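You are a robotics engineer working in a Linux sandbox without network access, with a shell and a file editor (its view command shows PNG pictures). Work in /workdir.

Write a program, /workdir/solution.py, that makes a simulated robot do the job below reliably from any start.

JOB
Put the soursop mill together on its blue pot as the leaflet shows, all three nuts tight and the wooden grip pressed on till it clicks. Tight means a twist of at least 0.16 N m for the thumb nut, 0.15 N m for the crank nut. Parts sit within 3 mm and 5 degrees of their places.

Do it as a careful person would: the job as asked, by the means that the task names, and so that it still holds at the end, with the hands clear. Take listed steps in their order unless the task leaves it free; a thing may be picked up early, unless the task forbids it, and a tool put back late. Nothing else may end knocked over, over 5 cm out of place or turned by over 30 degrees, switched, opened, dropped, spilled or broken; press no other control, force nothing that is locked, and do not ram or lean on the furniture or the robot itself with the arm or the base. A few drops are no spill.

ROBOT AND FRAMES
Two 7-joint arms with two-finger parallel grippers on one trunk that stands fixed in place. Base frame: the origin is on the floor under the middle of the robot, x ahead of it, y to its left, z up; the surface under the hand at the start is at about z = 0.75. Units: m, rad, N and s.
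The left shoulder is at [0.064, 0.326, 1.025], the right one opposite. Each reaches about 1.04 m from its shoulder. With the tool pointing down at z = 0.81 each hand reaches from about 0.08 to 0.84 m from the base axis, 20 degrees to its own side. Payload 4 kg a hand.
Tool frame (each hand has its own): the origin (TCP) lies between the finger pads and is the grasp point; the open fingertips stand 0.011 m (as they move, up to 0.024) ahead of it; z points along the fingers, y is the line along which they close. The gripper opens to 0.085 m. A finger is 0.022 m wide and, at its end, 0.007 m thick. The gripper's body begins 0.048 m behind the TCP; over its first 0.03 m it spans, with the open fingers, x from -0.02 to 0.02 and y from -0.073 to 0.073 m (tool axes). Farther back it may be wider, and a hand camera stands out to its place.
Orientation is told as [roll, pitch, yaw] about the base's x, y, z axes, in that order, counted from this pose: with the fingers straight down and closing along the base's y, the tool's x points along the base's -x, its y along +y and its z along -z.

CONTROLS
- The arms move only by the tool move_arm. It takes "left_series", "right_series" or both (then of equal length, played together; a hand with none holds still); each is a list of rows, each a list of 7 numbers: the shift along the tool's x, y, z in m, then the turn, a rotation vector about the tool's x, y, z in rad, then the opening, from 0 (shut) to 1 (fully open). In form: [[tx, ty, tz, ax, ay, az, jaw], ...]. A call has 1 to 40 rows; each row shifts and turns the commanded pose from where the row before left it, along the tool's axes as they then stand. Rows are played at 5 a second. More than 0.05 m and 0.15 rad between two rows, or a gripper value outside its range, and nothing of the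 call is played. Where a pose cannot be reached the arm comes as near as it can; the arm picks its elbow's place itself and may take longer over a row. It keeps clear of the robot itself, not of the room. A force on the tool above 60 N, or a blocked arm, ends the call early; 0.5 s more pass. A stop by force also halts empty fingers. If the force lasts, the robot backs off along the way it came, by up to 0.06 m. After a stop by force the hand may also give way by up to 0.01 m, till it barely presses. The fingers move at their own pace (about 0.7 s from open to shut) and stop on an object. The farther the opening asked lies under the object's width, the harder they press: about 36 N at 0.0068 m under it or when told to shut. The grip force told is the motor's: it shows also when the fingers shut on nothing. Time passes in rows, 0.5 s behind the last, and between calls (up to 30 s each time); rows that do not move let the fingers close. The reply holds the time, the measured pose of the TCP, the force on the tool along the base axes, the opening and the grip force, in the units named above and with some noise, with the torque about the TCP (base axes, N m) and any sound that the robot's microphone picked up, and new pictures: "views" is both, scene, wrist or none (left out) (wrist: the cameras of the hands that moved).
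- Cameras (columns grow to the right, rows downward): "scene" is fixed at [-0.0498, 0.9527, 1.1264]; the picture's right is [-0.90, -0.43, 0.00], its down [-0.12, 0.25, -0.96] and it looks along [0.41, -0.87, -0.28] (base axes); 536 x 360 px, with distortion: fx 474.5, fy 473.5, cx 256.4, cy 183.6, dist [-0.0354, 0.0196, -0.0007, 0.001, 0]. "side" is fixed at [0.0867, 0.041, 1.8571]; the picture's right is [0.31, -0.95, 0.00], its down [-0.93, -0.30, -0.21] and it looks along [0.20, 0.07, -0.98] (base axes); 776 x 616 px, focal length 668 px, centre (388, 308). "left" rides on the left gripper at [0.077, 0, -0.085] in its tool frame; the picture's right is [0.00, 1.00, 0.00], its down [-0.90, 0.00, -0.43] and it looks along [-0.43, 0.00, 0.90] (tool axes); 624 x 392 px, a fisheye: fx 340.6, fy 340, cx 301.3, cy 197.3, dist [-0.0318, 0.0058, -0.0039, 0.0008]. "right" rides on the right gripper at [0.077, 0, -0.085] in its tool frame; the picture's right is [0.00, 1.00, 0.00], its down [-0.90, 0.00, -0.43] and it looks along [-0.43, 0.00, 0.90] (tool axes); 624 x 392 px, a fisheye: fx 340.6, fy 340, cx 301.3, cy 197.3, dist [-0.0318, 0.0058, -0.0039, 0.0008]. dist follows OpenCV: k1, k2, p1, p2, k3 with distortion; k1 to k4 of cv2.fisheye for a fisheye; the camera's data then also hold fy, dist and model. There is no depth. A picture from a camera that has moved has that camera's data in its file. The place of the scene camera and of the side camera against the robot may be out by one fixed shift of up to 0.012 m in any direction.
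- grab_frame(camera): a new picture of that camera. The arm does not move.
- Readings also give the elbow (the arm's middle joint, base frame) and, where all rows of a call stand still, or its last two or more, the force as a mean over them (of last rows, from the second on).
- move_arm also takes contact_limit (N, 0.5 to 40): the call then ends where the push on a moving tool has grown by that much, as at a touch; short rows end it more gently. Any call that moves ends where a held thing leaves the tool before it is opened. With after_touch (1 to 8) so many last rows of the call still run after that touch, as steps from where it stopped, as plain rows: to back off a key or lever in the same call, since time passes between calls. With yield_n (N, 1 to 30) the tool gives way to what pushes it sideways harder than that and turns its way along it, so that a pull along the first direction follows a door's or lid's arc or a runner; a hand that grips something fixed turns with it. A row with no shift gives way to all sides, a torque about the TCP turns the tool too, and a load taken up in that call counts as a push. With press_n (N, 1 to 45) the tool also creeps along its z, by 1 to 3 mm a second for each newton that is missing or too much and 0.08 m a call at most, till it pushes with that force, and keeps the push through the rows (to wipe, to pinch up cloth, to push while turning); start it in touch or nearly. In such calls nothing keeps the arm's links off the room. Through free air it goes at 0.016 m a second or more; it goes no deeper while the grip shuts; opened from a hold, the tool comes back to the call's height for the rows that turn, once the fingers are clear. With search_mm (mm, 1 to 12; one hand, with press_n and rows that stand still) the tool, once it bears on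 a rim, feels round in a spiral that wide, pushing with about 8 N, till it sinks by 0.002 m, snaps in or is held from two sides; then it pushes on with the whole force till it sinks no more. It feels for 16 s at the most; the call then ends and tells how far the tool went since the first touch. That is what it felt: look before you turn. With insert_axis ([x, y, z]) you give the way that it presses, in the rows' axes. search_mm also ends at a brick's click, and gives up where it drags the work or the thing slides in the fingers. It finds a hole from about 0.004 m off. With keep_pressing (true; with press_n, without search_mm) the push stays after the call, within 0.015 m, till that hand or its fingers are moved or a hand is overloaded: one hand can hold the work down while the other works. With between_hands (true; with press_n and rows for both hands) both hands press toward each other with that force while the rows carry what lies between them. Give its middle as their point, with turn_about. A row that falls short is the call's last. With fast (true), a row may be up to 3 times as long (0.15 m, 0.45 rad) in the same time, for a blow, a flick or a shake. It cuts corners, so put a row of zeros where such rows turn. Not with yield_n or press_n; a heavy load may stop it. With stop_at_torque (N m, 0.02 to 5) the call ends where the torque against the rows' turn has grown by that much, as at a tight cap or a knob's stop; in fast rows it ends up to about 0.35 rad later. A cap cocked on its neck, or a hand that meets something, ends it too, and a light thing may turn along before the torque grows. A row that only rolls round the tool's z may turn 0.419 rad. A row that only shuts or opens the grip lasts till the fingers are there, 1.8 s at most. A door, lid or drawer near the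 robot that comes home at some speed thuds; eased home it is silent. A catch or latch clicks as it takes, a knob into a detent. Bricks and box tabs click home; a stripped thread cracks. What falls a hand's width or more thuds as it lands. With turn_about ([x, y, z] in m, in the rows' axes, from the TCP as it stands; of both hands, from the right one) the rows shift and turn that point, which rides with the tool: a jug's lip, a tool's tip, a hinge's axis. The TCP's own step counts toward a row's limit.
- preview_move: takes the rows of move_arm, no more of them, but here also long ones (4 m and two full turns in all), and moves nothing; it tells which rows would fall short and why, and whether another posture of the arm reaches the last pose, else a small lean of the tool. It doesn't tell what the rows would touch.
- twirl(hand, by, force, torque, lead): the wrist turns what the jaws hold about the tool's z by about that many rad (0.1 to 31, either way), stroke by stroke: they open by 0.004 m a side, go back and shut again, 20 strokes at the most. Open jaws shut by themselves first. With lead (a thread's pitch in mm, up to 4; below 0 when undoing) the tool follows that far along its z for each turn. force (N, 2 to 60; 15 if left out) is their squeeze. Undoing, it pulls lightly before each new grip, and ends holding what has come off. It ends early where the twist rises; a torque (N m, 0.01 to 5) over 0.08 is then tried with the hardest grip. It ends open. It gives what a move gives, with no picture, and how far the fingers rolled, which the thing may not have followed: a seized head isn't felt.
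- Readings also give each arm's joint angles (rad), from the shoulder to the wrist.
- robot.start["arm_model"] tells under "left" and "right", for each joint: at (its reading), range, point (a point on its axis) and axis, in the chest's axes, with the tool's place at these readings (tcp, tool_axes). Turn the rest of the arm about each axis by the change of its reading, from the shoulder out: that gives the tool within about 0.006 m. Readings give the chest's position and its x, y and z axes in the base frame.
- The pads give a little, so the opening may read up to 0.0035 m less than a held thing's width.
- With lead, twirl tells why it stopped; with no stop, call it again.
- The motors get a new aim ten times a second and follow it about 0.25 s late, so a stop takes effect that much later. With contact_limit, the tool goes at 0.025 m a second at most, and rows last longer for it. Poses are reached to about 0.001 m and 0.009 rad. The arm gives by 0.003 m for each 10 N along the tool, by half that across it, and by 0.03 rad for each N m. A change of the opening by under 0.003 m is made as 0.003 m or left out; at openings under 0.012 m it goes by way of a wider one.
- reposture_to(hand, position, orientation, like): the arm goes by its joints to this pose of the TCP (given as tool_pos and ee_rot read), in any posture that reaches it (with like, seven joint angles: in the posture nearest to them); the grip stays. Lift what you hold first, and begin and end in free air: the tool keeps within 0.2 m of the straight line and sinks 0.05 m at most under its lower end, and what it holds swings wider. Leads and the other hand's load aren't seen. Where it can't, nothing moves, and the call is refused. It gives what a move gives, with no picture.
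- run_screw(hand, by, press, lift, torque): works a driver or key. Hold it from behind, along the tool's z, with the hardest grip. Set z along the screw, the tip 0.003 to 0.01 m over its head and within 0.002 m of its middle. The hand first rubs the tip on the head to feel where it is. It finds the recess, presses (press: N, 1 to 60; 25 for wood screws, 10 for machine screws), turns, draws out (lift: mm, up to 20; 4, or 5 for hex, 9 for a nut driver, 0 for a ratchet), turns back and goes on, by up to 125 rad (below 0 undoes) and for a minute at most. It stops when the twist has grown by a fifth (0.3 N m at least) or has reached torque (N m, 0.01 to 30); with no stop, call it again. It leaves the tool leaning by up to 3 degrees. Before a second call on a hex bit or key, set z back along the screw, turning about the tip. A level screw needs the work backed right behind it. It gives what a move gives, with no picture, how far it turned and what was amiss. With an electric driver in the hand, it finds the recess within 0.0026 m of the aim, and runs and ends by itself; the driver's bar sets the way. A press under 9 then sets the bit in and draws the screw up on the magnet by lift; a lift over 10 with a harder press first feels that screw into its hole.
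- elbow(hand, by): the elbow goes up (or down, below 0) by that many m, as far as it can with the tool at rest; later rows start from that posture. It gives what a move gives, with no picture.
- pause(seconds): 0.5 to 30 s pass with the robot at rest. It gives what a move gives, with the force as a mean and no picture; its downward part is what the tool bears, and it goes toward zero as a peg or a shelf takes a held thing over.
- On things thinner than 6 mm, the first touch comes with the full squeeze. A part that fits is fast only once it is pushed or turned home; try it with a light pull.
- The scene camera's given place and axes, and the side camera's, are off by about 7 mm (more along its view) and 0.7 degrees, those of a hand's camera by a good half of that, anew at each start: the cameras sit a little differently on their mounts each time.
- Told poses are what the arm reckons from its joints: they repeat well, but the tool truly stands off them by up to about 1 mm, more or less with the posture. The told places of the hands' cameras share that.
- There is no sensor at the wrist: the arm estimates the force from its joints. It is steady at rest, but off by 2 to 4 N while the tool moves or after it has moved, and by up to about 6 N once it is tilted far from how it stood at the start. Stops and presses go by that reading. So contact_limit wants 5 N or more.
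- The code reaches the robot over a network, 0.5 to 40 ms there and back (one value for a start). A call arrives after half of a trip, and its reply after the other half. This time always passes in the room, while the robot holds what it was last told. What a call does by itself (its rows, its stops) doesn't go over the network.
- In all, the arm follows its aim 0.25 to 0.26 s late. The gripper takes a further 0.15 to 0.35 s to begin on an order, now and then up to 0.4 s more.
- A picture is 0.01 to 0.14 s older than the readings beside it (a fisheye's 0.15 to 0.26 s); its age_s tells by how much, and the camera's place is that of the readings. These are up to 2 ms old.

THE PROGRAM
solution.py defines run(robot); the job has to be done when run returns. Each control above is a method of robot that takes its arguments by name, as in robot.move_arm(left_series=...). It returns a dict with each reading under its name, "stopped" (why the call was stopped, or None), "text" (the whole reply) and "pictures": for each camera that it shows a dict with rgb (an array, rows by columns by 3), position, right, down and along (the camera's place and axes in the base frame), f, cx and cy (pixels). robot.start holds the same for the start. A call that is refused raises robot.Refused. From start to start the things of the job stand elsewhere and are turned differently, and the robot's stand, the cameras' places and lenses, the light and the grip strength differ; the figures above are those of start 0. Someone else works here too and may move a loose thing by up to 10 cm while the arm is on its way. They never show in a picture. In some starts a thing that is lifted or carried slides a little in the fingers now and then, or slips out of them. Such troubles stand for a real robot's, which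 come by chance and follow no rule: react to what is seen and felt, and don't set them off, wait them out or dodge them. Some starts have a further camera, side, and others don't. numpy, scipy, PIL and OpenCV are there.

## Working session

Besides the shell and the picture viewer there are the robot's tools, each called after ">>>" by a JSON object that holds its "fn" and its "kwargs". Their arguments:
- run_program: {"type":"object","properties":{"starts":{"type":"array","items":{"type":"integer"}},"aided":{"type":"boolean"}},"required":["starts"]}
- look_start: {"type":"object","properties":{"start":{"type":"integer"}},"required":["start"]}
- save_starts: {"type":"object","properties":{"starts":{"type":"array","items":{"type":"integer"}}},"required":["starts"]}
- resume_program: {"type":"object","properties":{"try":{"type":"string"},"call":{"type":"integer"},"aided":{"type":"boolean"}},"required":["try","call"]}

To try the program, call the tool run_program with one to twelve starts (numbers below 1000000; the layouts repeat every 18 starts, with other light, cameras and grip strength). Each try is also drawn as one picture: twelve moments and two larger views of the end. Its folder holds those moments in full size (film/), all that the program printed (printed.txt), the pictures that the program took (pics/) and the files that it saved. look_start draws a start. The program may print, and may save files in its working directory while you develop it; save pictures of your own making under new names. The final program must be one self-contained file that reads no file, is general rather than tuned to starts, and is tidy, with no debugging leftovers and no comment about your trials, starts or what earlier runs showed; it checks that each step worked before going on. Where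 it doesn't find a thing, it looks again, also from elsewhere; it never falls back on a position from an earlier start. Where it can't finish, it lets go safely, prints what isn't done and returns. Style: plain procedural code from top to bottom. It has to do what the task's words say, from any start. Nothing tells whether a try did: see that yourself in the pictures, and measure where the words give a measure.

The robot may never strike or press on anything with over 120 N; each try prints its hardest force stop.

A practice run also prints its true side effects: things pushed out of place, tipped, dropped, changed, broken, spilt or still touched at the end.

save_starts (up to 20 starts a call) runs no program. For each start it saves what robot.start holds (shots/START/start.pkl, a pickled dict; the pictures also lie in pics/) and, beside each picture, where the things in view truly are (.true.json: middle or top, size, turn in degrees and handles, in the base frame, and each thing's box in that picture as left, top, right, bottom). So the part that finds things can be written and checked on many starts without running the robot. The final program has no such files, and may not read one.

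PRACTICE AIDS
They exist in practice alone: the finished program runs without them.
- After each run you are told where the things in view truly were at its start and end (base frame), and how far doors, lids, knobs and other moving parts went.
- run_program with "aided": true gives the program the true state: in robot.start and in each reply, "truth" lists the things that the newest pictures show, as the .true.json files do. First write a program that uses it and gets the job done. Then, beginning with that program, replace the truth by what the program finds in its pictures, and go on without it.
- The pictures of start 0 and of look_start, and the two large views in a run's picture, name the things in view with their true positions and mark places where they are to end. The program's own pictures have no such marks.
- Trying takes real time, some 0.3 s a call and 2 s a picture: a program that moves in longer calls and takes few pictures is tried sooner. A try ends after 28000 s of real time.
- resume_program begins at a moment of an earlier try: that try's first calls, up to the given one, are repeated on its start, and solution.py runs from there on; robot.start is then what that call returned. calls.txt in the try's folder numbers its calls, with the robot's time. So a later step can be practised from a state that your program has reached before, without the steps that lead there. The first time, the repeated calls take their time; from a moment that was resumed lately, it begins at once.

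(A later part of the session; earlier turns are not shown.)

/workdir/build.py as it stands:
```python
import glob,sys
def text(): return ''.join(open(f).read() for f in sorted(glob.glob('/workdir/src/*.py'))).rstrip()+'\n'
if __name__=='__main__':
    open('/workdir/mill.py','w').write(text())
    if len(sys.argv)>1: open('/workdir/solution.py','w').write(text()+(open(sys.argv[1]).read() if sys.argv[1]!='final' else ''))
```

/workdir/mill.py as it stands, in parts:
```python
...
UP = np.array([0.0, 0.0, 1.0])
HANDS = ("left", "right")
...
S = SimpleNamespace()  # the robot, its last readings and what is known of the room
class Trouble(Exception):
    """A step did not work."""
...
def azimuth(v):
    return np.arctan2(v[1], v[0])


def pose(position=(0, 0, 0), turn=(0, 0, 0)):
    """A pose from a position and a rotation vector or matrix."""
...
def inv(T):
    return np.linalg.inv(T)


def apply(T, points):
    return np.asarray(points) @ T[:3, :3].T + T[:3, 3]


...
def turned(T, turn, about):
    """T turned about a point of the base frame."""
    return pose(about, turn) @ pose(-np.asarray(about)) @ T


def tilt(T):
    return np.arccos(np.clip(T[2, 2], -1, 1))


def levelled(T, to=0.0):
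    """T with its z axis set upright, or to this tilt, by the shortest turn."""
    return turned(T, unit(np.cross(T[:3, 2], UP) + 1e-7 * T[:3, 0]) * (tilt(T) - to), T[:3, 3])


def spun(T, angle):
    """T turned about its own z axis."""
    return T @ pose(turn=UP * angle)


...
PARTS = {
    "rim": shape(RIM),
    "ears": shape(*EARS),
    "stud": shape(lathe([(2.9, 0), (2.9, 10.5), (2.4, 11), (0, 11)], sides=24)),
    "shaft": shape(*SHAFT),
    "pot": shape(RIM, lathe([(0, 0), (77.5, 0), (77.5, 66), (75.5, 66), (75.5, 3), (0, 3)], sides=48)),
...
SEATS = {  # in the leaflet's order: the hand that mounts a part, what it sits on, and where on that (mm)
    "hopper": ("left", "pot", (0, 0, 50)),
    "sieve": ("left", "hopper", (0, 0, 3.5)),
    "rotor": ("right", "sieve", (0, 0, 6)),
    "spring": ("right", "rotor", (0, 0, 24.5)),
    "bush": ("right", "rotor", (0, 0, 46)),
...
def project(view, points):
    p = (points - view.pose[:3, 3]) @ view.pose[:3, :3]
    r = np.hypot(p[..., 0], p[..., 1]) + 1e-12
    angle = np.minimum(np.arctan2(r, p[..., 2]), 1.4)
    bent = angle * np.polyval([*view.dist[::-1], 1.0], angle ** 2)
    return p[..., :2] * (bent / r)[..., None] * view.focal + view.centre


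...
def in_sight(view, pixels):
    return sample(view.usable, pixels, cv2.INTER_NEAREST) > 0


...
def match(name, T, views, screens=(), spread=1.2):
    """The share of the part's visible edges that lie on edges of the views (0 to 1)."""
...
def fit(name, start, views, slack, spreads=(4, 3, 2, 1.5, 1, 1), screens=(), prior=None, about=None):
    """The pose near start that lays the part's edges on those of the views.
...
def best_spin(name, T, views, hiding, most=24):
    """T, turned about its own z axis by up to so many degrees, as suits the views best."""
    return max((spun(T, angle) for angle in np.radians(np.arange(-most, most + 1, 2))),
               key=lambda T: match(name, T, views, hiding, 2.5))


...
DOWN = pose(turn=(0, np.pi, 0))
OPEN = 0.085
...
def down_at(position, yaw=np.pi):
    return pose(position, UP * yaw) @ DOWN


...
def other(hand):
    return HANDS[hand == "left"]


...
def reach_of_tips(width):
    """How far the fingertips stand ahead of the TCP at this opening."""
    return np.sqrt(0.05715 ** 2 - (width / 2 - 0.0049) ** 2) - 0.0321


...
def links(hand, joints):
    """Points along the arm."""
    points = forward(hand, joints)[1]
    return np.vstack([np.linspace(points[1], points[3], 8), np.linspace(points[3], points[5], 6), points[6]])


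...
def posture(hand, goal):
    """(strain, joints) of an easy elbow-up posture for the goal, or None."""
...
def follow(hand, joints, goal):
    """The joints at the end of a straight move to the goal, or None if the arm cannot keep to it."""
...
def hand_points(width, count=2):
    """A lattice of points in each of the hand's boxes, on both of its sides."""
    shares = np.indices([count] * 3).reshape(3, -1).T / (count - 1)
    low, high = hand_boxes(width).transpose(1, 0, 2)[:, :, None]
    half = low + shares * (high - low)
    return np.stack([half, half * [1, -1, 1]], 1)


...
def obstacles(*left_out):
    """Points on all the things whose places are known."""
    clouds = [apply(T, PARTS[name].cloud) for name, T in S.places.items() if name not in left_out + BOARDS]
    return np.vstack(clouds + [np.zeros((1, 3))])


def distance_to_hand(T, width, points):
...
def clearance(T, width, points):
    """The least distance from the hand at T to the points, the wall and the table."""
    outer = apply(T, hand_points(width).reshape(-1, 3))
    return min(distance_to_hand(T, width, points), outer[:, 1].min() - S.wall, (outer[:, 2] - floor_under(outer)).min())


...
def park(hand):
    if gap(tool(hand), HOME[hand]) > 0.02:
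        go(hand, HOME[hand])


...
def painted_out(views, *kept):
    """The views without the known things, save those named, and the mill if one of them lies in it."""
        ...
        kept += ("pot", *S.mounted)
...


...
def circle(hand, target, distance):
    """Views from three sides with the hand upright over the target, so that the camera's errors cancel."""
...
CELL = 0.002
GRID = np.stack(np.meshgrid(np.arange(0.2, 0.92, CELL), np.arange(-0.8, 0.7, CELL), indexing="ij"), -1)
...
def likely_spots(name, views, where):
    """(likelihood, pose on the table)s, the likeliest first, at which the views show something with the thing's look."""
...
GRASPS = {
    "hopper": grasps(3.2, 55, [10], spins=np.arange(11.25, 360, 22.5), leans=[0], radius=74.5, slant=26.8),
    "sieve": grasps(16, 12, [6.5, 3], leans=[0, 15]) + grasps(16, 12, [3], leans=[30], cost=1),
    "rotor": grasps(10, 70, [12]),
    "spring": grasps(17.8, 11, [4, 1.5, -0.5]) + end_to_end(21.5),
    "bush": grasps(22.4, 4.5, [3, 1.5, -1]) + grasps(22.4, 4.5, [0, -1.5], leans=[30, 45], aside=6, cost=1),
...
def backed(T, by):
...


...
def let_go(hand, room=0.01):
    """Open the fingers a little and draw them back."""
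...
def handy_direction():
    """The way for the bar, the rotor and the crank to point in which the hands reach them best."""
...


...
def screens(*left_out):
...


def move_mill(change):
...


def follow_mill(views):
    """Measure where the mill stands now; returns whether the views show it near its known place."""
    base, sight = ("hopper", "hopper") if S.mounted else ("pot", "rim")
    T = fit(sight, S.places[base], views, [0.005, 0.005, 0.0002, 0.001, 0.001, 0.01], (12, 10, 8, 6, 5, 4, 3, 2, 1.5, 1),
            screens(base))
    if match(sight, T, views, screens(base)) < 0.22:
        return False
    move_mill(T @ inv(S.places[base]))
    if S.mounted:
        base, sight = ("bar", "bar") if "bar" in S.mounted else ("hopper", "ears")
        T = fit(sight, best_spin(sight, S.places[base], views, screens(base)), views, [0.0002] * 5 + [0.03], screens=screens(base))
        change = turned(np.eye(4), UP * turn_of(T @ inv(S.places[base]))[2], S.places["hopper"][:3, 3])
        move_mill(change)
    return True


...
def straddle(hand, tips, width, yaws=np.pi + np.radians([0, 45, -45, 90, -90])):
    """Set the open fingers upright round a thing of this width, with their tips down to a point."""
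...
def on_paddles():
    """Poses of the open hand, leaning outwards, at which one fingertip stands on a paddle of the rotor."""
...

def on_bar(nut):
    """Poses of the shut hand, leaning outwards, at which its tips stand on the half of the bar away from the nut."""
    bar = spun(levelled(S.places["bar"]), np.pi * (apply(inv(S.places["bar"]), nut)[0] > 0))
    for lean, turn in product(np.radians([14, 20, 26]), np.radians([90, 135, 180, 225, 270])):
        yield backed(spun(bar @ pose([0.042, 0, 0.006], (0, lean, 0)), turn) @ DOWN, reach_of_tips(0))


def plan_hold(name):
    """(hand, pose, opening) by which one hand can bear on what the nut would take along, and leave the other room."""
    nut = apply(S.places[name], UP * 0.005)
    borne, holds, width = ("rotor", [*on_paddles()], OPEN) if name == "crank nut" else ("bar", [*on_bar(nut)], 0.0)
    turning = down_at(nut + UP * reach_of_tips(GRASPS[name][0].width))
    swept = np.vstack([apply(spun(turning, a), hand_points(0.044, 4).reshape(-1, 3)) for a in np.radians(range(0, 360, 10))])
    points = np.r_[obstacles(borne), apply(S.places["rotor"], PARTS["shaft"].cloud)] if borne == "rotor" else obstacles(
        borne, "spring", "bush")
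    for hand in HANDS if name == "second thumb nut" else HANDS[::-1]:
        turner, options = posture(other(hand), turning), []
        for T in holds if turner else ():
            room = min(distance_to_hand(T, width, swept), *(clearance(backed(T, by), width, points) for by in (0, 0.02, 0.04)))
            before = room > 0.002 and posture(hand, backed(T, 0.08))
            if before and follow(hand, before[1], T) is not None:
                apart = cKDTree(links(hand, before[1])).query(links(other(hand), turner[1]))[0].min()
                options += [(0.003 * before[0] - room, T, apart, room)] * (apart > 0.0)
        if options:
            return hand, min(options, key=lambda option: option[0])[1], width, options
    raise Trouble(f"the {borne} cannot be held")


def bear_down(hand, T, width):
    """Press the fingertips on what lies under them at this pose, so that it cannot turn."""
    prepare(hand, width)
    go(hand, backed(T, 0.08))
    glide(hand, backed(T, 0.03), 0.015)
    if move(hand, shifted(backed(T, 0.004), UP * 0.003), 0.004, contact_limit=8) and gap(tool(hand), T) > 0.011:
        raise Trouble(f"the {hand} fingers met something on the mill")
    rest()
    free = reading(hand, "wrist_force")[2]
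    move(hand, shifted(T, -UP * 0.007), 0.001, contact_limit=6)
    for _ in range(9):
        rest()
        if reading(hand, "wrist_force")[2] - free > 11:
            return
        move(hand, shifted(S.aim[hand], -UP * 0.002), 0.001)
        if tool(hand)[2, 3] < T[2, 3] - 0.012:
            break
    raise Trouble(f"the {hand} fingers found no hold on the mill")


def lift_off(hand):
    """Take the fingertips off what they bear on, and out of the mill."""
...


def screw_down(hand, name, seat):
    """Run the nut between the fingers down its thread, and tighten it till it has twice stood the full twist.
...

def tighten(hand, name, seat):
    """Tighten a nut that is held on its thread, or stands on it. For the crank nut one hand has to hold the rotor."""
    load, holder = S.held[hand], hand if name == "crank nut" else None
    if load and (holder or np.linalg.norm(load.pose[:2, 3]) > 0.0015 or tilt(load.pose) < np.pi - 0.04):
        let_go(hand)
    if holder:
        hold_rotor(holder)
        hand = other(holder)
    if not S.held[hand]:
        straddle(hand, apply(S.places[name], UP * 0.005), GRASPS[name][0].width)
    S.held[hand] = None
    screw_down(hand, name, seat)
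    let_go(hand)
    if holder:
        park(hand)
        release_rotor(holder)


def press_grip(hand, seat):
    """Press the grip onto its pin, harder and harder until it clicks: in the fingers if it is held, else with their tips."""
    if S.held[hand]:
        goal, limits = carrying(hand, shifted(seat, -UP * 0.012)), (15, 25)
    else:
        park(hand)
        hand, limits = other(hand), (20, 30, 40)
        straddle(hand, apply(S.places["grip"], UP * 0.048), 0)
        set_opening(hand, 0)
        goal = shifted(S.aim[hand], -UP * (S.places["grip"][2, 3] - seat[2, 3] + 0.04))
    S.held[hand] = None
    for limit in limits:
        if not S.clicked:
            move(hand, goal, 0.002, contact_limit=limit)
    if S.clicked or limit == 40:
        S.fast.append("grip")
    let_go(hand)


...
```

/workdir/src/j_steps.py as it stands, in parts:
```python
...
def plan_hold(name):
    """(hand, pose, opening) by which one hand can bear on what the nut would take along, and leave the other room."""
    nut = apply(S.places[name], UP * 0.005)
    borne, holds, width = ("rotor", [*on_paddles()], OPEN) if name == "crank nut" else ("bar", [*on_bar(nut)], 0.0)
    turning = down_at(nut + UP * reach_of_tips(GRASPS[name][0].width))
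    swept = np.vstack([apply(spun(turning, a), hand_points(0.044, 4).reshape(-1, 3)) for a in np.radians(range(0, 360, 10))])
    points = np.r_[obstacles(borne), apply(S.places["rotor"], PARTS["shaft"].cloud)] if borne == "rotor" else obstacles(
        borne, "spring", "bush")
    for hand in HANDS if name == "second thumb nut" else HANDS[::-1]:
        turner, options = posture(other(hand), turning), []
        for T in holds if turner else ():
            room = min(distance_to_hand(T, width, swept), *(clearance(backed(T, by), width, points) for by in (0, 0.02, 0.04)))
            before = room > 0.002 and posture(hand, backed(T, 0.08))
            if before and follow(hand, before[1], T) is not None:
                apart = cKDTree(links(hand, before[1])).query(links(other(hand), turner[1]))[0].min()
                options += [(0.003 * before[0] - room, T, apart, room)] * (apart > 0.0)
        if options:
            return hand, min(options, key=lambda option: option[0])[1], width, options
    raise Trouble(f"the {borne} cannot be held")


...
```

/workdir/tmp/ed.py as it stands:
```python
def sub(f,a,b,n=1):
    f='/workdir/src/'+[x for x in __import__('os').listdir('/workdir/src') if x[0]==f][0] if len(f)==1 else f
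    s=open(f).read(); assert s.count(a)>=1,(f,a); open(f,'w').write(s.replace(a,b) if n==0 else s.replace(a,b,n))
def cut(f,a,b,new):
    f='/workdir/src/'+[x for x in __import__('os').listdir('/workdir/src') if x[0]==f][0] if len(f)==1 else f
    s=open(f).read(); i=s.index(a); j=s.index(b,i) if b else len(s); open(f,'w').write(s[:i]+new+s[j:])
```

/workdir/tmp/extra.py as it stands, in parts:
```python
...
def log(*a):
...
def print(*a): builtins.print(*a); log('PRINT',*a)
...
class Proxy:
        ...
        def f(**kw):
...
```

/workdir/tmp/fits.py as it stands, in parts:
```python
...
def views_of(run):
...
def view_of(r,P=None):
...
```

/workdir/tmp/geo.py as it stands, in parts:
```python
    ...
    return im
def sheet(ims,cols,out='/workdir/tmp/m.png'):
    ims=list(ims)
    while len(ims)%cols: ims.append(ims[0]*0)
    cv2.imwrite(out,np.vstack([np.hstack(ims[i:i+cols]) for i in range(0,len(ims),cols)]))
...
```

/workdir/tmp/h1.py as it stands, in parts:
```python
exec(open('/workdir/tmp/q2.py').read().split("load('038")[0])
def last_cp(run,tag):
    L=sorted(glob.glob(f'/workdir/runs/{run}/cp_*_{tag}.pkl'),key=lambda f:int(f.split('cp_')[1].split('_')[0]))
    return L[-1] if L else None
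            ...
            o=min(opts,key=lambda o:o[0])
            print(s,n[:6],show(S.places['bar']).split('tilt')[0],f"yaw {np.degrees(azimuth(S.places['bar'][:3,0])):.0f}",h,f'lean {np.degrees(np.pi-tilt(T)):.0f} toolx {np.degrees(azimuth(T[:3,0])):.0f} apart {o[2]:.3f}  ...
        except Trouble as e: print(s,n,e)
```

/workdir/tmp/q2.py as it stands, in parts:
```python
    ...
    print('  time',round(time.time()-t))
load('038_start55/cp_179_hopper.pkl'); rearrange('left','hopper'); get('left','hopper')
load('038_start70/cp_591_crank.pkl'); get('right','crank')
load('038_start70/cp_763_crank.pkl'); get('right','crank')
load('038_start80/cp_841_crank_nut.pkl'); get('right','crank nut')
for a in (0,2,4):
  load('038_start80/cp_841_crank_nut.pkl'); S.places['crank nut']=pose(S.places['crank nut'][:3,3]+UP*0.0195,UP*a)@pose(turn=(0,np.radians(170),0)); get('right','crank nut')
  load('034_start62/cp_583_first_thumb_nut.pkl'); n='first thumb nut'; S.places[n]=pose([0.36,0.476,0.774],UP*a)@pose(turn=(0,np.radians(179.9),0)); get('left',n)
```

```bash
cd /workdir && sed -i 's/ \* (apart > 0.0)//' src/j_steps.py && python3 build.py && python3 tmp/h1.py
```

```text
90 first  [478. 113. 866.]  yaw 78 right lean 20 toolx -102 apart 0.224 room 20.4 n 9 aparts 0.202..0.245 t 0.3
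90 second [476. 114. 866.]  yaw 74 left lean 14 toolx 74 apart 0.201 room 10.2 n 5 aparts 0.201..0.244 t 0.3
90 crank  [481. 112. 865.]  yaw 65 right lean 25 toolx 51 apart 0.187 room 8.0 n 48 aparts 0.117..0.211 t 2.4
91 first  [512.  48. 865.]  yaw 72 right lean 20 toolx -108 apart 0.223 room 21.2 n 9 aparts 0.202..0.244 t 0.3
91 second [500.  53. 865.]  yaw 64 left lean 14 toolx 64 apart 0.202 room 10.6 n 5 aparts 0.202..0.244 t 0.3
91 crank  [505.  53. 865.]  yaw 60 right lean 25 toolx 46 apart 0.187 room 8.2 n 54 aparts 0.129..0.212 t 2.3
93 first  [501.  87. 866.]  yaw 76 right lean 20 toolx -104 apart 0.223 room 20.8 n 9 aparts 0.201..0.244 t 0.3
93 second [496.  87. 866.]  yaw 71 left lean 14 toolx 71 apart 0.201 room 10.2 n 5 aparts 0.201..0.244 t 0.3
93 crank  [503.  84. 866.]  yaw 64 right lean 25 toolx 51 apart 0.188 room 8.4 n 56 aparts 0.123..0.212 t 2.5
94 first  [491.  31. 866.]  yaw 69 right lean 20 toolx -111 apart 0.223 room 21.0 n 9 aparts 0.201..0.244 t 0.4
94 second [484.  34. 866.]  yaw 63 left lean 14 toolx 63 apart 0.201 room 10.0 n 5 aparts 0.201..0.244 t 0.3
94 crank  [490.  31. 866.]  yaw 53 right lean 25 toolx 40 apart 0.123 room 8.3 n 54 aparts 0.121..0.210 t 2.2
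95 first  [539. 139. 864.]  yaw 82 right lean 20 toolx -98 apart 0.224 room 20.4 n 9 aparts 0.202..0.245 t 0.2
95 second [516. 143. 864.]  yaw 55 left lean 14 toolx 55 apart 0.201 room 9.7 n 3 aparts 0.201..0.243 t 0.2
95 crank  [519. 142. 864.]  yaw 50 right lean 25 toolx 38 apart 0.188 room 8.2 n 26 aparts 0.184..0.211 t 1.9
96 first  [529. 101. 865.]  yaw 78 right lean 20 toolx -102 apart 0.222 room 20.4 n 9 aparts 0.201..0.243 t 0.2
96 second [527. 102. 866.]  yaw 76 left lean 14 toolx 76 apart 0.202 room 10.8 n 5 aparts 0.202..0.245 t 0.2
96 crank  [537.  99. 865.]  yaw 64 right lean 25 toolx 51 apart 0.142 room 7.5 n 38 aparts 0.132..0.212 t 1.9
97 first  [584. -61. 866.]  yaw 42 right lean 20 toolx -138 apart 0.225 room 20.6 n 9 aparts 0.204..0.246 t 0.3
97 second thumb nut the bar cannot be held
97 crank  [583. -62. 865.]  yaw 30 right lean 25 toolx 17 apart 0.073 room 8.0 n 40 aparts 0.070..0.211 t 1.8
99 first  [380.  42. 866.]  yaw 62 right lean 20 toolx -118 apart 0.223 room 20.7 n 9 aparts 0.202..0.245 t 0.2
99 second [351.  64. 865.]  yaw 28 left lean 20 toolx 28 apart 0.222 room 10.6 n 5 aparts 0.201..0.244 t 0.2
99 crank  [354.  63. 866.]  yaw 21 right lean 25 toolx -171 apart 0.114 room 8.0 n 36 aparts 0.111..0.210 t 1.8
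100 first  [435.  59. 866.]  yaw 39 right lean 20 toolx -141 apart 0.224 room 20.9 n 9 aparts 0.203..0.245 t 0.2
100 second [433.  61. 866.]  yaw 31 left lean 14 toolx 31 apart 0.201 room 10.1 n 5 aparts 0.201..0.244 t 0.2
100 crank  [436.  60. 865.]  yaw 19 right lean 25 toolx 7 apart 0.188 room 8.2 n 28 aparts 0.184..0.211 t 1.8
```

```bash
cd /workdir && cat > tmp/e1.py <<'E'
from ed import *
cut('j','def on_bar(nut):','def bear_down(','''def on_bar(nut):
    """Poses of the shut hand, leaning outwards, at which its tips stand on the half of the bar away from the nut."""
    bar = spun(levelled(S.places["bar"]), np.pi * (apply(inv(S.places["bar"]), nut)[0] > 0))
    for way, lean, turn in product(np.radians([0, 45, -45, 85, -85]), np.radians([16, 26]), np.radians([180, 120, 240])):
        tips = spun(bar @ pose([0.048, 0, 0.007]), way) @ pose([-0.004, 0, 0], (0, lean, 0))
        yield backed(spun(tips, turn) @ DOWN, reach_of_tips(0))


def plan_hold(name):
    """(hand, pose, opening) by which one hand can bear on what the nut would take along, and leave the other arm room."""
    nut = apply(S.places[name], UP * 0.005)
    borne, holds, width = ("rotor", [*on_paddles()], OPEN) if name == "crank nut" else ("bar", [*on_bar(nut)], 0.0)
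    turning = down_at(nut + UP * reach_of_tips(GRASPS[name][0].width))
    swept = np.vstack([apply(spun(turning, a), hand_points(0.044, 4).reshape(-1, 3)) for a in np.radians(range(0, 360, 10))])
    points = np.r_[obstacles(borne, "rotor"), apply(S.places["rotor"], PARTS["shaft"].cloud)]
    for hand in HANDS if name == "second thumb nut" else HANDS[::-1]:
        turner, options = posture(other(hand), turning), []
        for T in holds if turner else ():
            room = min(distance_to_hand(T, width, swept), *(clearance(backed(T, by), width, points) for by in (0, 0.02, 0.04)))
            before = room > 0.002 and posture(hand, backed(T, 0.08))
            if (before and follow(hand, before[1], T) is not None
                    and cKDTree(links(hand, before[1])).query(links(other(hand), turner[1]))[0].min() > 0.17):
                options.append((0.003 * before[0] - min(room, 0.008), T))
        if options:
            return hand, min(options, key=lambda option: option[0])[1], width
    raise Trouble(f"the {borne} cannot be held")


''')
cut('j','def tighten(','def press_grip(','''def tighten(hand, name, seat):
    """Tighten a nut that is held on its thread, or stands on it. One hand turns it, the other holds against that."""
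    load = S.held[hand]
    if load and (name != "first thumb nut" or np.linalg.norm(load.pose[:2, 3]) > 0.0015 or tilt(load.pose) < np.pi - 0.04):
        let_go(hand)
    holder, T, width = plan_hold(name)
    turner = other(holder)
    if S.held[holder]:
        let_go(holder)
    if turner == hand and not S.held[turner]:
        park(turner)
    in_fingers, S.held[turner] = S.held[turner], None
    bear_down(holder, T, width)
    if not in_fingers:
        straddle(turner, apply(S.places[name], UP * 0.005), GRASPS[name][0].width)
    screw_down(turner, name, seat)
    let_go(turner)
    park(turner)
    lift_off(holder)


''')
sub('j','''        T = fit(sight, best_spin(sight, S.places[base], views, screens(base)), views, [0.0002] * 5 + [0.03], screens=screens(base))
''','''        T = best_spin(sight, S.places[base], views, screens(base))
        if match(sight, T, views, screens(base), 2.5) < 0.3:
            T = best_spin(sight, S.places[base], views, screens(base), 88)
        T = fit(sight, T, views, [0.0002] * 5 + [0.03], screens=screens(base))
''')
E
PYTHONPATH=tmp python3 tmp/e1.py; python3 build.py; cat > tmp/h2.py <<'E'
exec(open('/workdir/tmp/q2.py').read().split("load('038")[0])
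def last_cp(run,tag):
    L=sorted(glob.glob(f'/workdir/runs/{run}/cp_*_{tag}.pkl'),key=lambda f:int(f.split('cp_')[1].split('_')[0]))
    return L[-1] if L else None
rng=np.random.default_rng(int(sys.argv[1]))
for k in range(int(sys.argv[2])):
    p=np.array([rng.uniform(0.33,0.68),rng.uniform(-0.1,0.2),0]); dy=rng.uniform(-0.5,0.3); out=[]
    for n in ('first thumb nut','second thumb nut','crank nut'):
        vars(S).update(pickle.load(open(last_cp('041_start93',n.replace(' ','_')),'rb'))[1])
        for m in list(S.places):
            if m in SEATS and m not in S.mounted: del S.places[m]
        c=S.places['pot'][:3,3]*[1,1,0]; move_mill(pose(p-c))
        move_mill(turned(np.eye(4),UP*(handy_direction()+dy-azimuth(S.places['bar'][:3,0])),p))
        try:
            h,T,w=plan_hold(n); out.append(f'{h[0]} lean {np.degrees(np.pi-tilt(T)):.0f}@{np.degrees(azimuth(-T[:3,2])):.0f} x{np.degrees(azimuth(T[:3,0])):.0f}')
        except Trouble as e: out.append('NONE')
    print(p[:2].round(2),f"yaw {np.degrees(azimuth(S.places['bar'][:3,0])):.0f}",' | '.join(out))
E
(python3 tmp/h2.py 1 14 > tmp/o1.txt &  python3 tmp/h2.py 2 14 > tmp/o2.txt; wait); cat tmp/o1.txt tmp/o2.txt
```

```text
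[0.51 0.19] yaw 70 r lean 26@-155 x-155 | l lean 26@25 x87 | r lean 28@-53 x37
[ 0.66 -0.01] yaw 71 r lean 26@-154 x-91 | l lean 26@116 x54 | l lean 25@148 x-122
[0.62 0.02] yaw 78 r lean 26@-147 x-85 | l lean 16@78 x78 | l lean 25@155 x65
[0.34 0.13] yaw 70 r lean 26@-155 x-155 | l lean 26@25 x87 | r lean 25@-33 x57
[0.45 0.14] yaw 68 r lean 26@-112 x-112 | l lean 26@23 x86 | r lean 25@-35 x55
[ 0.49 -0.06] yaw 58 r lean 16@-122 x-122 | l lean 16@58 x58 | r lean 25@-46 x44
[ 0.4  -0.02] yaw 70 r lean 16@-110 x-110 | l lean 16@70 x70 | r lean 25@-33 x-123
[0.43 0.05] yaw 88 r lean 26@-137 x-74 | l lean 16@88 x88 | r lean 25@-15 x-105
[0.67 0.12] yaw 87 r lean 26@-138 x-76 | l lean 16@87 x87 | NONE
[ 0.43 -0.05] yaw 80 r lean 26@-145 x-83 | l lean 16@80 x80 | r lean 25@-33 x-123
[ 0.51 -0.07] yaw 69 r lean 26@-156 x-94 | l lean 16@69 x69 | r lean 25@-34 x-124
[0.6  0.08] yaw 99 r lean 16@-81 x-81 | l lean 16@99 x99 | r lean 28@176 x86
[0.34 0.06] yaw 59 r lean 26@-76 x-76 | l lean 26@14 x76 | r lean 25@-44 x46
[0.35 0.09] yaw 81 r lean 16@-99 x-99 | l lean 16@81 x81 | r lean 25@-22 x68
[ 0.42 -0.01] yaw 75 r lean 16@-105 x-105 | l lean 16@75 x75 | r lean 25@-28 x-118
[0.36 0.08] yaw 75 r lean 26@-150 x-150 | l lean 26@30 x93 | r lean 25@-28 x62
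[ 0.4  -0.08] yaw 43 r lean 26@-92 x-92 | l lean 26@-2 x61 | r lean 25@-60 x30
[0.56 0.07] yaw 60 r lean 26@-165 x-165 | l lean 16@60 x60 | r lean 25@-53 x37
[0.48 0.1 ] yaw 72 r lean 16@-108 x-108 | l lean 26@27 x90 | r lean 25@-31 x59
[0.55 0.19] yaw 96 r lean 26@-129 x-66 | l lean 16@96 x96 | NONE
[ 0.47 -0.04] yaw 55 r lean 26@-125 x-125 | l lean 16@55 x55 | r lean 25@-48 x42
[0.51 0.17] yaw 97 r lean 26@-128 x-66 | l lean 16@97 x97 | l lean 25@174 x-96
[0.44 0.18] yaw 81 r lean 16@-99 x-99 | l lean 26@36 x98 | r lean 25@-32 x58
[ 0.57 -0.07] yaw 48 r lean 26@-177 x-177 | l lean 16@48 x48 | r lean 25@-55 x35
[0.4  0.17] yaw 86 r lean 16@-94 x-94 | l lean 26@41 x104 | r lean 25@-27 x63
[0.63 0.09] yaw 77 r lean 26@-148 x-85 | l lean 16@77 x77 | NONE
[0.51 0.08] yaw 91 r lean 26@-134 x-71 | l lean 16@91 x91 | r lean 25@168 x78
[0.48 0.17] yaw 88 r lean 26@-137 x-74 | l lean 26@43 x106 | l lean 25@145 x55
```

```bash
cd /workdir && cat > tmp/e1.py <<'E'
from ed import *
cut('j','    for hand in HANDS if name == "second thumb nut"','def bear_down(','''    turners, options = {hand: posture(other(hand), turning) for hand in HANDS}, []
    for T in holds:
        room = min(distance_to_hand(T, width, swept), *(clearance(backed(T, by), width, points) for by in (0, 0.02, 0.04)))
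        for hand in HANDS if room > 0.002 else ():
            before = turners[hand] and posture(hand, backed(T, 0.08))
            apart = before and cKDTree(links(hand, before[1])).query(links(other(hand), turners[hand][1]))[0].min()
            if before and apart > 0.1 and follow(hand, before[1], T) is not None:
                cost = 0.003 * before[0] + 0.002 * (hand == "left") - min(room, 0.008) - 0.2 * min(apart, 0.18)
                options.append((cost, hand, T, apart))
    if not options:
        raise Trouble(f"the {borne} cannot be held")
    S.apart = min(options, key=lambda option: option[0])[3]
    return *min(options, key=lambda option: option[0])[1:3], width


''')
E
PYTHONPATH=tmp python3 tmp/e1.py; python3 build.py; sed -i "s/x{np.degrees(azimuth(T\[:3,0\])):.0f}')/x{np.degrees(azimuth(T[:3,0])):.0f} ap {S.apart:.3f} t{time.time()-t:.1f}')/; s/^        try:/        t=time.time()\n        try:/" tmp/h2.py;  (python3 tmp/h2.py 1 14 > tmp/o1.txt &  python3 tmp/h2.py 2 14 > tmp/o2.txt; wait); cat tmp/o1.txt tmp/o2.txt
```

```text
[0.51 0.19] yaw 70 r lean 26@-155 x-155 ap 0.228 t0.5 | l lean 26@25 x87 ap 0.225 t0.4 | l lean 25@137 x47 ap 0.187 t1.9
[ 0.66 -0.01] yaw 71 r lean 26@-154 x-91 ap 0.228 t0.4 | l lean 26@116 x54 ap 0.228 t0.4 | l lean 25@148 x-122 ap 0.187 t1.8
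[0.62 0.02] yaw 78 r lean 26@-147 x-85 ap 0.228 t0.5 | l lean 16@78 x78 ap 0.211 t0.4 | l lean 25@155 x65 ap 0.187 t1.9
[0.34 0.13] yaw 70 r lean 26@-155 x-155 ap 0.228 t0.5 | l lean 26@25 x87 ap 0.229 t0.5 | r lean 25@-33 x57 ap 0.188 t1.9
[0.45 0.14] yaw 68 r lean 26@-112 x-112 ap 0.246 t0.5 | l lean 26@23 x86 ap 0.229 t0.4 | r lean 25@-35 x55 ap 0.188 t1.9
[ 0.49 -0.06] yaw 58 r lean 16@-122 x-122 ap 0.211 t0.5 | l lean 16@58 x58 ap 0.211 t0.4 | r lean 25@-46 x44 ap 0.188 t2.0
[ 0.4  -0.02] yaw 70 r lean 16@-110 x-110 ap 0.211 t0.5 | l lean 16@70 x70 ap 0.211 t0.5 | r lean 25@-33 x-123 ap 0.188 t2.0
[0.43 0.05] yaw 88 r lean 26@-137 x-74 ap 0.228 t0.5 | l lean 16@88 x88 ap 0.211 t0.5 | r lean 25@-15 x-105 ap 0.177 t2.0
[0.67 0.12] yaw 87 r lean 26@-138 x-76 ap 0.228 t0.5 | l lean 16@87 x87 ap 0.211 t0.5 | r lean 31@164 x74 ap 0.126 t1.7
[ 0.43 -0.05] yaw 80 r lean 26@-145 x-83 ap 0.228 t0.5 | l lean 16@80 x80 ap 0.211 t0.5 | r lean 25@-33 x-123 ap 0.188 t2.0
[ 0.51 -0.07] yaw 69 r lean 26@-156 x-94 ap 0.228 t0.5 | l lean 16@69 x69 ap 0.211 t0.5 | r lean 25@-34 x-124 ap 0.185 t2.0
[0.6  0.08] yaw 99 r lean 16@-81 x-81 ap 0.211 t0.5 | l lean 16@99 x99 ap 0.211 t0.5 | r lean 28@176 x86 ap 0.178 t1.9
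[0.34 0.06] yaw 59 r lean 26@-76 x-76 ap 0.229 t0.5 | l lean 26@14 x76 ap 0.229 t0.5 | r lean 25@-44 x46 ap 0.188 t1.9
[0.35 0.09] yaw 81 r lean 16@-99 x-99 ap 0.211 t0.5 | l lean 16@81 x81 ap 0.211 t0.5 | r lean 25@-22 x68 ap 0.188 t2.0
[ 0.42 -0.01] yaw 75 r lean 16@-105 x-105 ap 0.211 t0.6 | l lean 16@75 x75 ap 0.211 t0.5 | r lean 25@-28 x-118 ap 0.187 t2.1
[0.36 0.08] yaw 75 r lean 26@-150 x-150 ap 0.228 t0.5 | l lean 26@30 x93 ap 0.229 t0.5 | r lean 25@-28 x62 ap 0.188 t1.9
[ 0.4  -0.08] yaw 43 r lean 26@-92 x-92 ap 0.229 t0.5 | l lean 26@-2 x61 ap 0.229 t0.5 | r lean 25@-60 x30 ap 0.188 t2.0
[0.56 0.07] yaw 60 r lean 26@-165 x-165 ap 0.228 t0.5 | l lean 16@60 x60 ap 0.211 t0.5 | r lean 25@-53 x37 ap 0.188 t1.9
[0.48 0.1 ] yaw 72 r lean 16@-108 x-108 ap 0.211 t0.5 | l lean 26@27 x90 ap 0.229 t0.5 | r lean 25@-31 x59 ap 0.188 t2.0
[0.55 0.19] yaw 96 r lean 26@-129 x-66 ap 0.228 t0.4 | l lean 16@96 x96 ap 0.211 t0.5 | r lean 25@173 x83 ap 0.154 t1.8
[ 0.47 -0.04] yaw 55 r lean 26@-125 x-125 ap 0.246 t0.5 | l lean 16@55 x55 ap 0.211 t0.5 | r lean 25@-48 x42 ap 0.188 t2.0
[0.51 0.17] yaw 97 r lean 26@-128 x-66 ap 0.228 t0.5 | l lean 16@97 x97 ap 0.211 t0.5 | l lean 25@174 x-96 ap 0.187 t2.0
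[0.44 0.18] yaw 81 r lean 16@-99 x-99 ap 0.211 t0.5 | l lean 26@36 x98 ap 0.229 t0.5 | r lean 25@-32 x58 ap 0.188 t2.0
[ 0.57 -0.07] yaw 48 r lean 26@-177 x-177 ap 0.228 t0.5 | l lean 16@48 x48 ap 0.211 t0.5 | r lean 25@-55 x35 ap 0.188 t2.0
[0.4  0.17] yaw 86 r lean 16@-94 x-94 ap 0.211 t0.5 | l lean 26@41 x104 ap 0.229 t0.6 | r lean 25@-27 x63 ap 0.188 t2.0
[0.63 0.09] yaw 77 r lean 26@-148 x-85 ap 0.228 t0.5 | l lean 16@77 x77 ap 0.211 t0.5 | r lean 28@154 x64 ap 0.127 t1.7
[0.51 0.08] yaw 91 r lean 26@-134 x-71 ap 0.228 t0.5 | l lean 16@91 x91 ap 0.211 t0.5 | r lean 25@168 x78 ap 0.174 t2.1
[0.48 0.17] yaw 88 r lean 26@-137 x-74 ap 0.228 t0.5 | l lean 26@43 x106 ap 0.229 t0.5 | r lean 25@165 x75 ap 0.127 t1.9
```

```bash
cd /workdir && cat > tmp/e1.py <<'E'
from ed import *
sub('j','options.append((cost, hand, T, apart))','options.append((cost, hand, T))')
sub('j','''    S.apart = min(options, key=lambda option: option[0])[3]
    return *min(options, key=lambda option: option[0])[1:3], width''','''    return *min(options, key=lambda option: option[0])[1:], width''')
cut('j','def tighten(','def press_grip(','''def tighten(hand, name, seat):
    """Tighten a nut that is held on its thread, or stands on it. One hand turns it, the other holds against that."""
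    holder, T, width = plan_hold(name)
    turner, load = other(holder), S.held[hand]
    ready = load and hand == turner and np.linalg.norm(load.pose[:2, 3]) < 0.0015 and tilt(load.pose) > np.pi - 0.04
    S.held[hand] = None
    if load and not ready:
        let_go(hand)
    if not ready:
        park(turner)
    bear_down(holder, T, width)
    if not ready:
        straddle(turner, apply(S.places[name], UP * 0.005), GRASPS[name][0].width)
    screw_down(turner, name, seat)
    let_go(turner)
    park(turner)
    lift_off(holder)


''')
E
PYTHONPATH=tmp python3 tmp/e1.py; python3 build.py; sed -i "s/^wrap_fn('hold_rotor'.*/wrap_fn('bear_down',before=lambda h,T,w:log('FENCE',h,f'lean {np.degrees(np.pi-tilt(T)):.0f}@{np.degrees(azimuth(-T[:3,2])):.0f}',(T[:3,3]*1000).round(1)),after=lambda r,h,T,w:log('HELD',(tool(h)[:3,3]*1000).round(1),(S.aim[h][:3,3]*1000).round(1),reading(h,'wrist_force')))/" tmp/dev.py; grep -E "PRINT|stock|recognise grip|take " runs/041_start101/log.txt | cut -c1-330 | sed -e "s/'hopper.*'grip'/'grip'/" | head -50; cat tmp/b1.py; sed -n 1,30p tmp/fits.py
```

```text
[66 95s] stock [5, 8, 11, 14, 17, 22, 25, 28, 31, 34] {'hopper': [550, 390, 799, 0], 'sieve': [382, 290, 768, 0], 'rotor': [589, -396, 804, 15], 'spring': [418, -120, 761, 0], 'bush': [467, -270, 762, 0], 'bar': [398, -277, 771, 0], 'first thumb nut': [639, 220, 760, 44], 'second thumb nut': [401, 477, 764, 8], 'crank': [338, -2
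[77 150s]   recognise grip [71, 74, 77] 0.52 [ 459.8 -205.7  768.9] tilt 85.0@4 yaw -176.0 
[77 150s] take right grip lean 60 tooltilt 25 cost 0.6 room 20
[92 172s] PRINT Trouble: the grip slipped out of the fingers.
[128 211s] stock [99, 102, 105, 108, 111, 116, 119, 122, 125, 128] {'hopper': [550, 390, 799, 0], 'sieve': [382, 290, 768, 0], 'rotor': [589, -396, 804, 15], 'spring': [418, -120, 761, 0], 'bush': [467, -270, 762, 0], 'bar': [398, -277, 771, 0], 'first thumb nut': [639, 220, 760, 44], 'second thumb nut': [401, 477, 764, 8], 'cra
[162 259s] stock [133, 136, 139, 142, 145, 150, 153, 156, 159, 162] {'hopper': [550, 390, 799, 0], 'sieve': [382, 290, 768, 0], 'rotor': [589, -396, 804, 15], 'spring': [418, -121, 761, 0], 'bush': [467, -270, 762, 0], 'bar': [398, -277, 771, 0], 'first thumb nut': [639, 220, 760, 42], 'second thumb nut': [401, 477, 763, 4], 'cr
[175 309s]   recognise grip [166, 169, 175] 0.18 [ 642.2 -397.   768.8] tilt 85.0@-169 yaw 10.6 
[209 348s] stock [180, 183, 186, 189, 192, 197, 200, 203, 206, 209] {'hopper': [550, 390, 799, 0], 'sieve': [382, 290, 768, 0], 'rotor': [589, -396, 804, 15], 'spring': [419, -119, 761, 0], 'bush': [467, -270, 762, 0], 'bar': [398, -277, 771, 0], 'first thumb nut': [639, 220, 759, 42], 'second thumb nut': [401, 476, 766, 0], 'cr
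[243 416s] stock [214, 217, 220, 223, 226, 231, 234, 237, 240, 243] {'hopper': [550, 390, 799, 0], 'sieve': [382, 290, 768, 0], 'rotor': [589, -396, 804, 15], 'spring': [419, -119, 761, 0], 'bush': [467, -270, 762, 0], 'bar': [398, -277, 771, 0], 'first thumb nut': [639, 221, 760, 44], 'second thumb nut': [400, 477, 764, 6], 'cr
[243 416s] PRINT Trouble: the grip was not found.
[279 485s] stock [250, 253, 256, 259, 262, 267, 270, 273, 276, 279] {'hopper': [550, 390, 799, 0], 'sieve': [382, 290, 768, 0], 'rotor': [589, -396, 804, 15], 'spring': [419, -119, 761, 0], 'bush': [467, -270, 762, 0], 'bar': [398, -277, 771, 0], 'first thumb nut': [639, 221, 760, 44], 'second thumb nut': [400, 477, 764, 6], 'cr
[291 513s]   recognise grip [282, 288, 291] 0.18 [ 643.9 -414.4  760.8] tilt 85.0@-163 yaw 17.3 
[325 552s] stock [296, 299, 302, 305, 308, 313, 316, 319, 322, 325] {'hopper': [550, 390, 799, 0], 'sieve': [382, 290, 768, 0], 'rotor': [589, -396, 804, 15], 'spring': [419, -119, 761, 0], 'bush': [467, -270, 762, 0], 'bar': [398, -277, 771, 0], 'first thumb nut': [639, 220, 761, 43], 'second thumb nut': [401, 477, 764, 3], 'cr
[334 600s]   recognise grip [328, 331, 334] 0.26 [ 259.1 -220.5  761. ] tilt 85.0@-91 yaw 88.7 
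[368 641s] stock [339, 342, 345, 348, 351, 356, 359, 362, 365, 368] {'hopper': [550, 390, 799, 0], 'sieve': [382, 290, 768, 0], 'rotor': [589, -396, 804, 15], 'spring': [419, -119, 761, 0], 'bush': [467, -271, 762, 0], 'bar': [398, -277, 771, 0], 'first thumb nut': [639, 220, 758, 42], 'second thumb nut': [401, 475, 766, 0], 'cr
[380 689s]   recognise grip [371, 374, 380] 0.19 [ 641.6 -410.7  778.9] tilt 85.0@-177 yaw 2.5 
[380 689s] PRINT Trouble: the grip was not found.
[382 693s] PRINT Trouble: the grip was not found.
[404 730s] take left hopper lean 27 tooltilt 27 cost 0.0 room 20
[456 818s] take left sieve lean 0 tooltilt 0 cost 0.0 room 20
[511 904s] take right rotor lean 0 tooltilt 15 cost 0.0 room 20
[567 984s] take right spring lean 0 tooltilt 0 cost 0.0 room 20
[620 1062s] take right bush lean 0 tooltilt 0 cost 0.0 room 20
[670 1145s] take right bar lean 0 tooltilt 0 cost 0.0 room 20
[732 1248s] take left first thumb nut lean 30 tooltilt 15 cost 0.0 room 20
[766 1299s] take left first thumb nut lean 0 tooltilt 0 cost 0.0 room 20
[834 1590s] take left second thumb nut lean 0 tooltilt 0 cost 0.0 room 20
[913 1944s] take right crank lean 45 tooltilt 8 cost 1.0 room 20
[945 1993s] take right crank lean 0 tooltilt 0 cost 0.2 room 20
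[997 2088s] take right crank nut lean 0 tooltilt 0 cost 0.0 room 20
[1089 2427s] PRINT Trouble: the grip was not found.
[1100 2444s] PRINT Trouble: the grip was not found.
[1111 2461s] PRINT Trouble: the grip was not found.
[1122 2479s] PRINT Trouble: the grip was not found.
[1133 2496s] PRINT Trouble: the grip was not found.
[1144 2513s] PRINT Trouble: the grip was not found.
[1155 2530s] PRINT Trouble: the grip was not found.
[1166 2548s] PRINT Trouble: the grip was not found.
[1170 2558s] PRINT Not done: grip.
import sys,re; sys.path.insert(0,'/workdir/tmp')
from fits import *
import fits,mill
from mill import *
_c=mill.contrast; top=[]
def con(*a):
    r=_c(*a); top.append((r*S.table).max()); return r
mill.contrast=con
for s in (78,72,74,66,83,87):
    run=f'/workdir/runs/040_start{s}'; V=views_of(run)
    vars(S).update(pickle.load(open(run+'/cp_end.pkl','rb'))[1])
    for l in [l for l in open(run+'/log.txt') if '] stock' in l][:7]:
        ids=eval(re.search(r'stock (\[.*?\])',l).group(1)); rs=[V[i] for i in ids]
        if 'bar' in rs[-1]['mounted']: continue
        if ids[0]>40: S.places=dict(rs[-1]['places'])
        else: S.places={k:v for k,v in S.places.items() if k not in SEATS}
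        S.places.pop('bar',0)
        for r in rs: r['mount']=S.mount[r['id'][2]]
        top.clear(); sp=likely_spots('bar',painted_out([view_of(r) for r in rs]),S.table)
        print(s,ids[0],f'wall {S.wall:.3f} left {S.wall+1.238:.3f} top {max(top):.2f}',[(round(a,2),(T[:2,3]*1000).round().tolist()) for a,T in sp[:3]])
    fits._V.clear()
# contact sheet of fits: run dir, cols, selectors (call numbers or name)
import sys,pickle; sys.path.insert(0,'/workdir'); sys.path.insert(0,'/workdir/tmp')
from geo import *
def stream(f):
    out=[]
    with open(f,'rb') as h:
        while True:
            try: out.append(pickle.load(h))
            except EOFError: return out
_V={}
def views_of(run):
    if run not in _V: _V[run]={r['id'][1]:r for r in stream(run+'/views.pkl')}
    return _V[run]
def view_of(r,P=None):
    rgb=r['rgb'].astype(np.float32)
    v=SimpleNamespace(hand=r['id'][2],id=r['id'],tool=r['reading'],pose=r['reading']@CAMERA@r['mount'],rgb=rgb,smooth=cv2.GaussianBlur(rgb,(0,0),0.6),focal=r['focal'],centre=r['centre'],dist=r['dist'],usable=np.ones(rgb.shape[:2],np.uint8),edges=edge_directions(cv2.GaussianBlur(rgb,(0,0),0.6)),rec=r)
    mask_fingers(v,r['width'])
    if P is not None: v.pose=P
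    return v
if __name__=='__main__':
    run=glob.glob('/workdir/runs/'+sys.argv[1]+'*')[0]; cols=int(sys.argv[2]); sel=sys.argv[3:]; ims=[]; size=1500//cols
    for c,name,T,vs in stream(run+'/fits.pkl'):
        if sel and not any(s==str(c) or s==name or ('-' in s and int(s.split('-')[0])<=c<=int(s.split('-')[1])) for s in sel): continue
        for id,P in vs:
            v=view_of(views_of(id[0] if os.path.exists(id[0]) else run)[id[1]],P); v.rgb=v.rgb*(0.75+0.25*v.usable[...,None])
            im=overlay(v,[(PARTS[name],T)],size=size); cv2.putText(im,f'{c} {name} v{id[1]}',(3,14),0,0.45,(0,255,255),1); ims.append(im)
    sheet(ims,cols)
```

```bash
cd /workdir && cat > tmp/b2.py <<'E'
import sys,re; sys.path.insert(0,'/workdir/tmp')
from fits import *
import fits,mill
from mill import *
run='/workdir/runs/041_start'+sys.argv[1]; name=sys.argv[2]; P=np.array(eval(sys.argv[3])); V=views_of(run); first=int(sys.argv[4])
vars(S).update(pickle.load(open(run+'/cp_end.pkl','rb'))[1])
i,j=np.round((P[:2]-GRID[0,0])/CELL).astype(int); print('table',S.table[i,j],'leaflet',S.places['leaflet'][:3,3],np.degrees(azimuth(S.places['leaflet'][:3,0])),apply(inv(S.places['leaflet']),P))
ims=[]
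for l in [l for l in open(run+'/log.txt') if '] stock' in l]:
    ids=eval(re.search(r'stock (\[.*?\])',l).group(1)); rs=[V[i] for i in ids]
    if ids[0]<first: continue
    S.places=dict(rs[-1]['places']); S.places.pop(name,0); S.mounted=rs[-1]['mounted']
    vs=painted_out([view_of(r) for r in rs])
    sp=likely_spots(name,vs,S.table)
    print(ids[0],[(round(a,2),(T[:2,3]*1000).round().tolist()) for a,T in sp[:5]],'seen in',[v.id[1] for v in vs if in_sight(v,project(v,P[None]))[0]])
    if len(ims)<8:
      for v in vs:
        px=project(v,P[None])[0]
        if 0<px[0]<624 and 0<px[1]<392 and len(ims)<8:
            im=(v.rgb*(0.6+0.4*v.usable[...,None])).astype(np.uint8)[...,::-1].copy(); cv2.circle(im,tuple(px.astype(int)),22,(0,0,255),1); cv2.putText(im,str(v.id[1]),(3,14),0,0.5,(0,255,255),1); ims.append(im)
ims+= [ims[0]*0]*(-len(ims)%2)
cv2.imwrite('/workdir/tmp/m.png',np.vstack([np.hstack(ims[k:k+2]) for k in range(0,min(len(ims),6),2)]))
E
python3 tmp/b2.py 101 grip "[0.712,-0.248,0.763]" 90
```

```text
table False leaflet [0.773 0.111 0.75 ] -2.0 [-0.048 -0.361  0.013]
99 [(np.float32(1.0), [564.0, -412.0]), (np.float32(0.72), [292.0, -500.0]), (np.float32(0.58), [558.0, -538.0]), (np.float32(0.54), [556.0, -456.0]), (np.float32(0.53), [294.0, -548.0])] seen in [105, 108, 119, 122, 125]
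133 [(np.float32(1.0), [572.0, -422.0]), (np.float32(0.84), [594.0, -402.0]), (np.float32(0.57), [290.0, -500.0]), (np.float32(0.51), [556.0, -540.0])] seen in [139, 142, 153, 156, 159]
180 [(np.float32(1.0), [280.0, -352.0]), (np.float32(0.68), [562.0, -412.0]), (np.float32(0.56), [596.0, -422.0])] seen in [186, 189, 200, 203, 206]
214 [(np.float32(1.0), [596.0, -404.0]), (np.float32(0.88), [562.0, -410.0])] seen in [220, 223, 234, 237, 240]
250 [(np.float32(1.0), [280.0, -314.0]), (np.float32(0.86), [564.0, -416.0]), (np.float32(0.83), [596.0, -402.0]), (np.float32(0.79), [298.0, -504.0]), (np.float32(0.71), [554.0, -450.0])] seen in [256, 259, 270, 273, 276]
296 [(np.float32(1.0), [564.0, -418.0]), (np.float32(0.83), [596.0, -404.0]), (np.float32(0.64), [556.0, -458.0]), (np.float32(0.63), [280.0, -264.0]), (np.float32(0.57), [558.0, -534.0])] seen in [302, 305, 316, 319, 322]
339 [(np.float32(1.0), [280.0, -352.0]), (np.float32(0.92), [562.0, -412.0]), (np.float32(0.62), [594.0, -402.0]), (np.float32(0.54), [294.0, -502.0]), (np.float32(0.5), [556.0, -540.0])] seen in [345, 348, 359, 362, 365]
```

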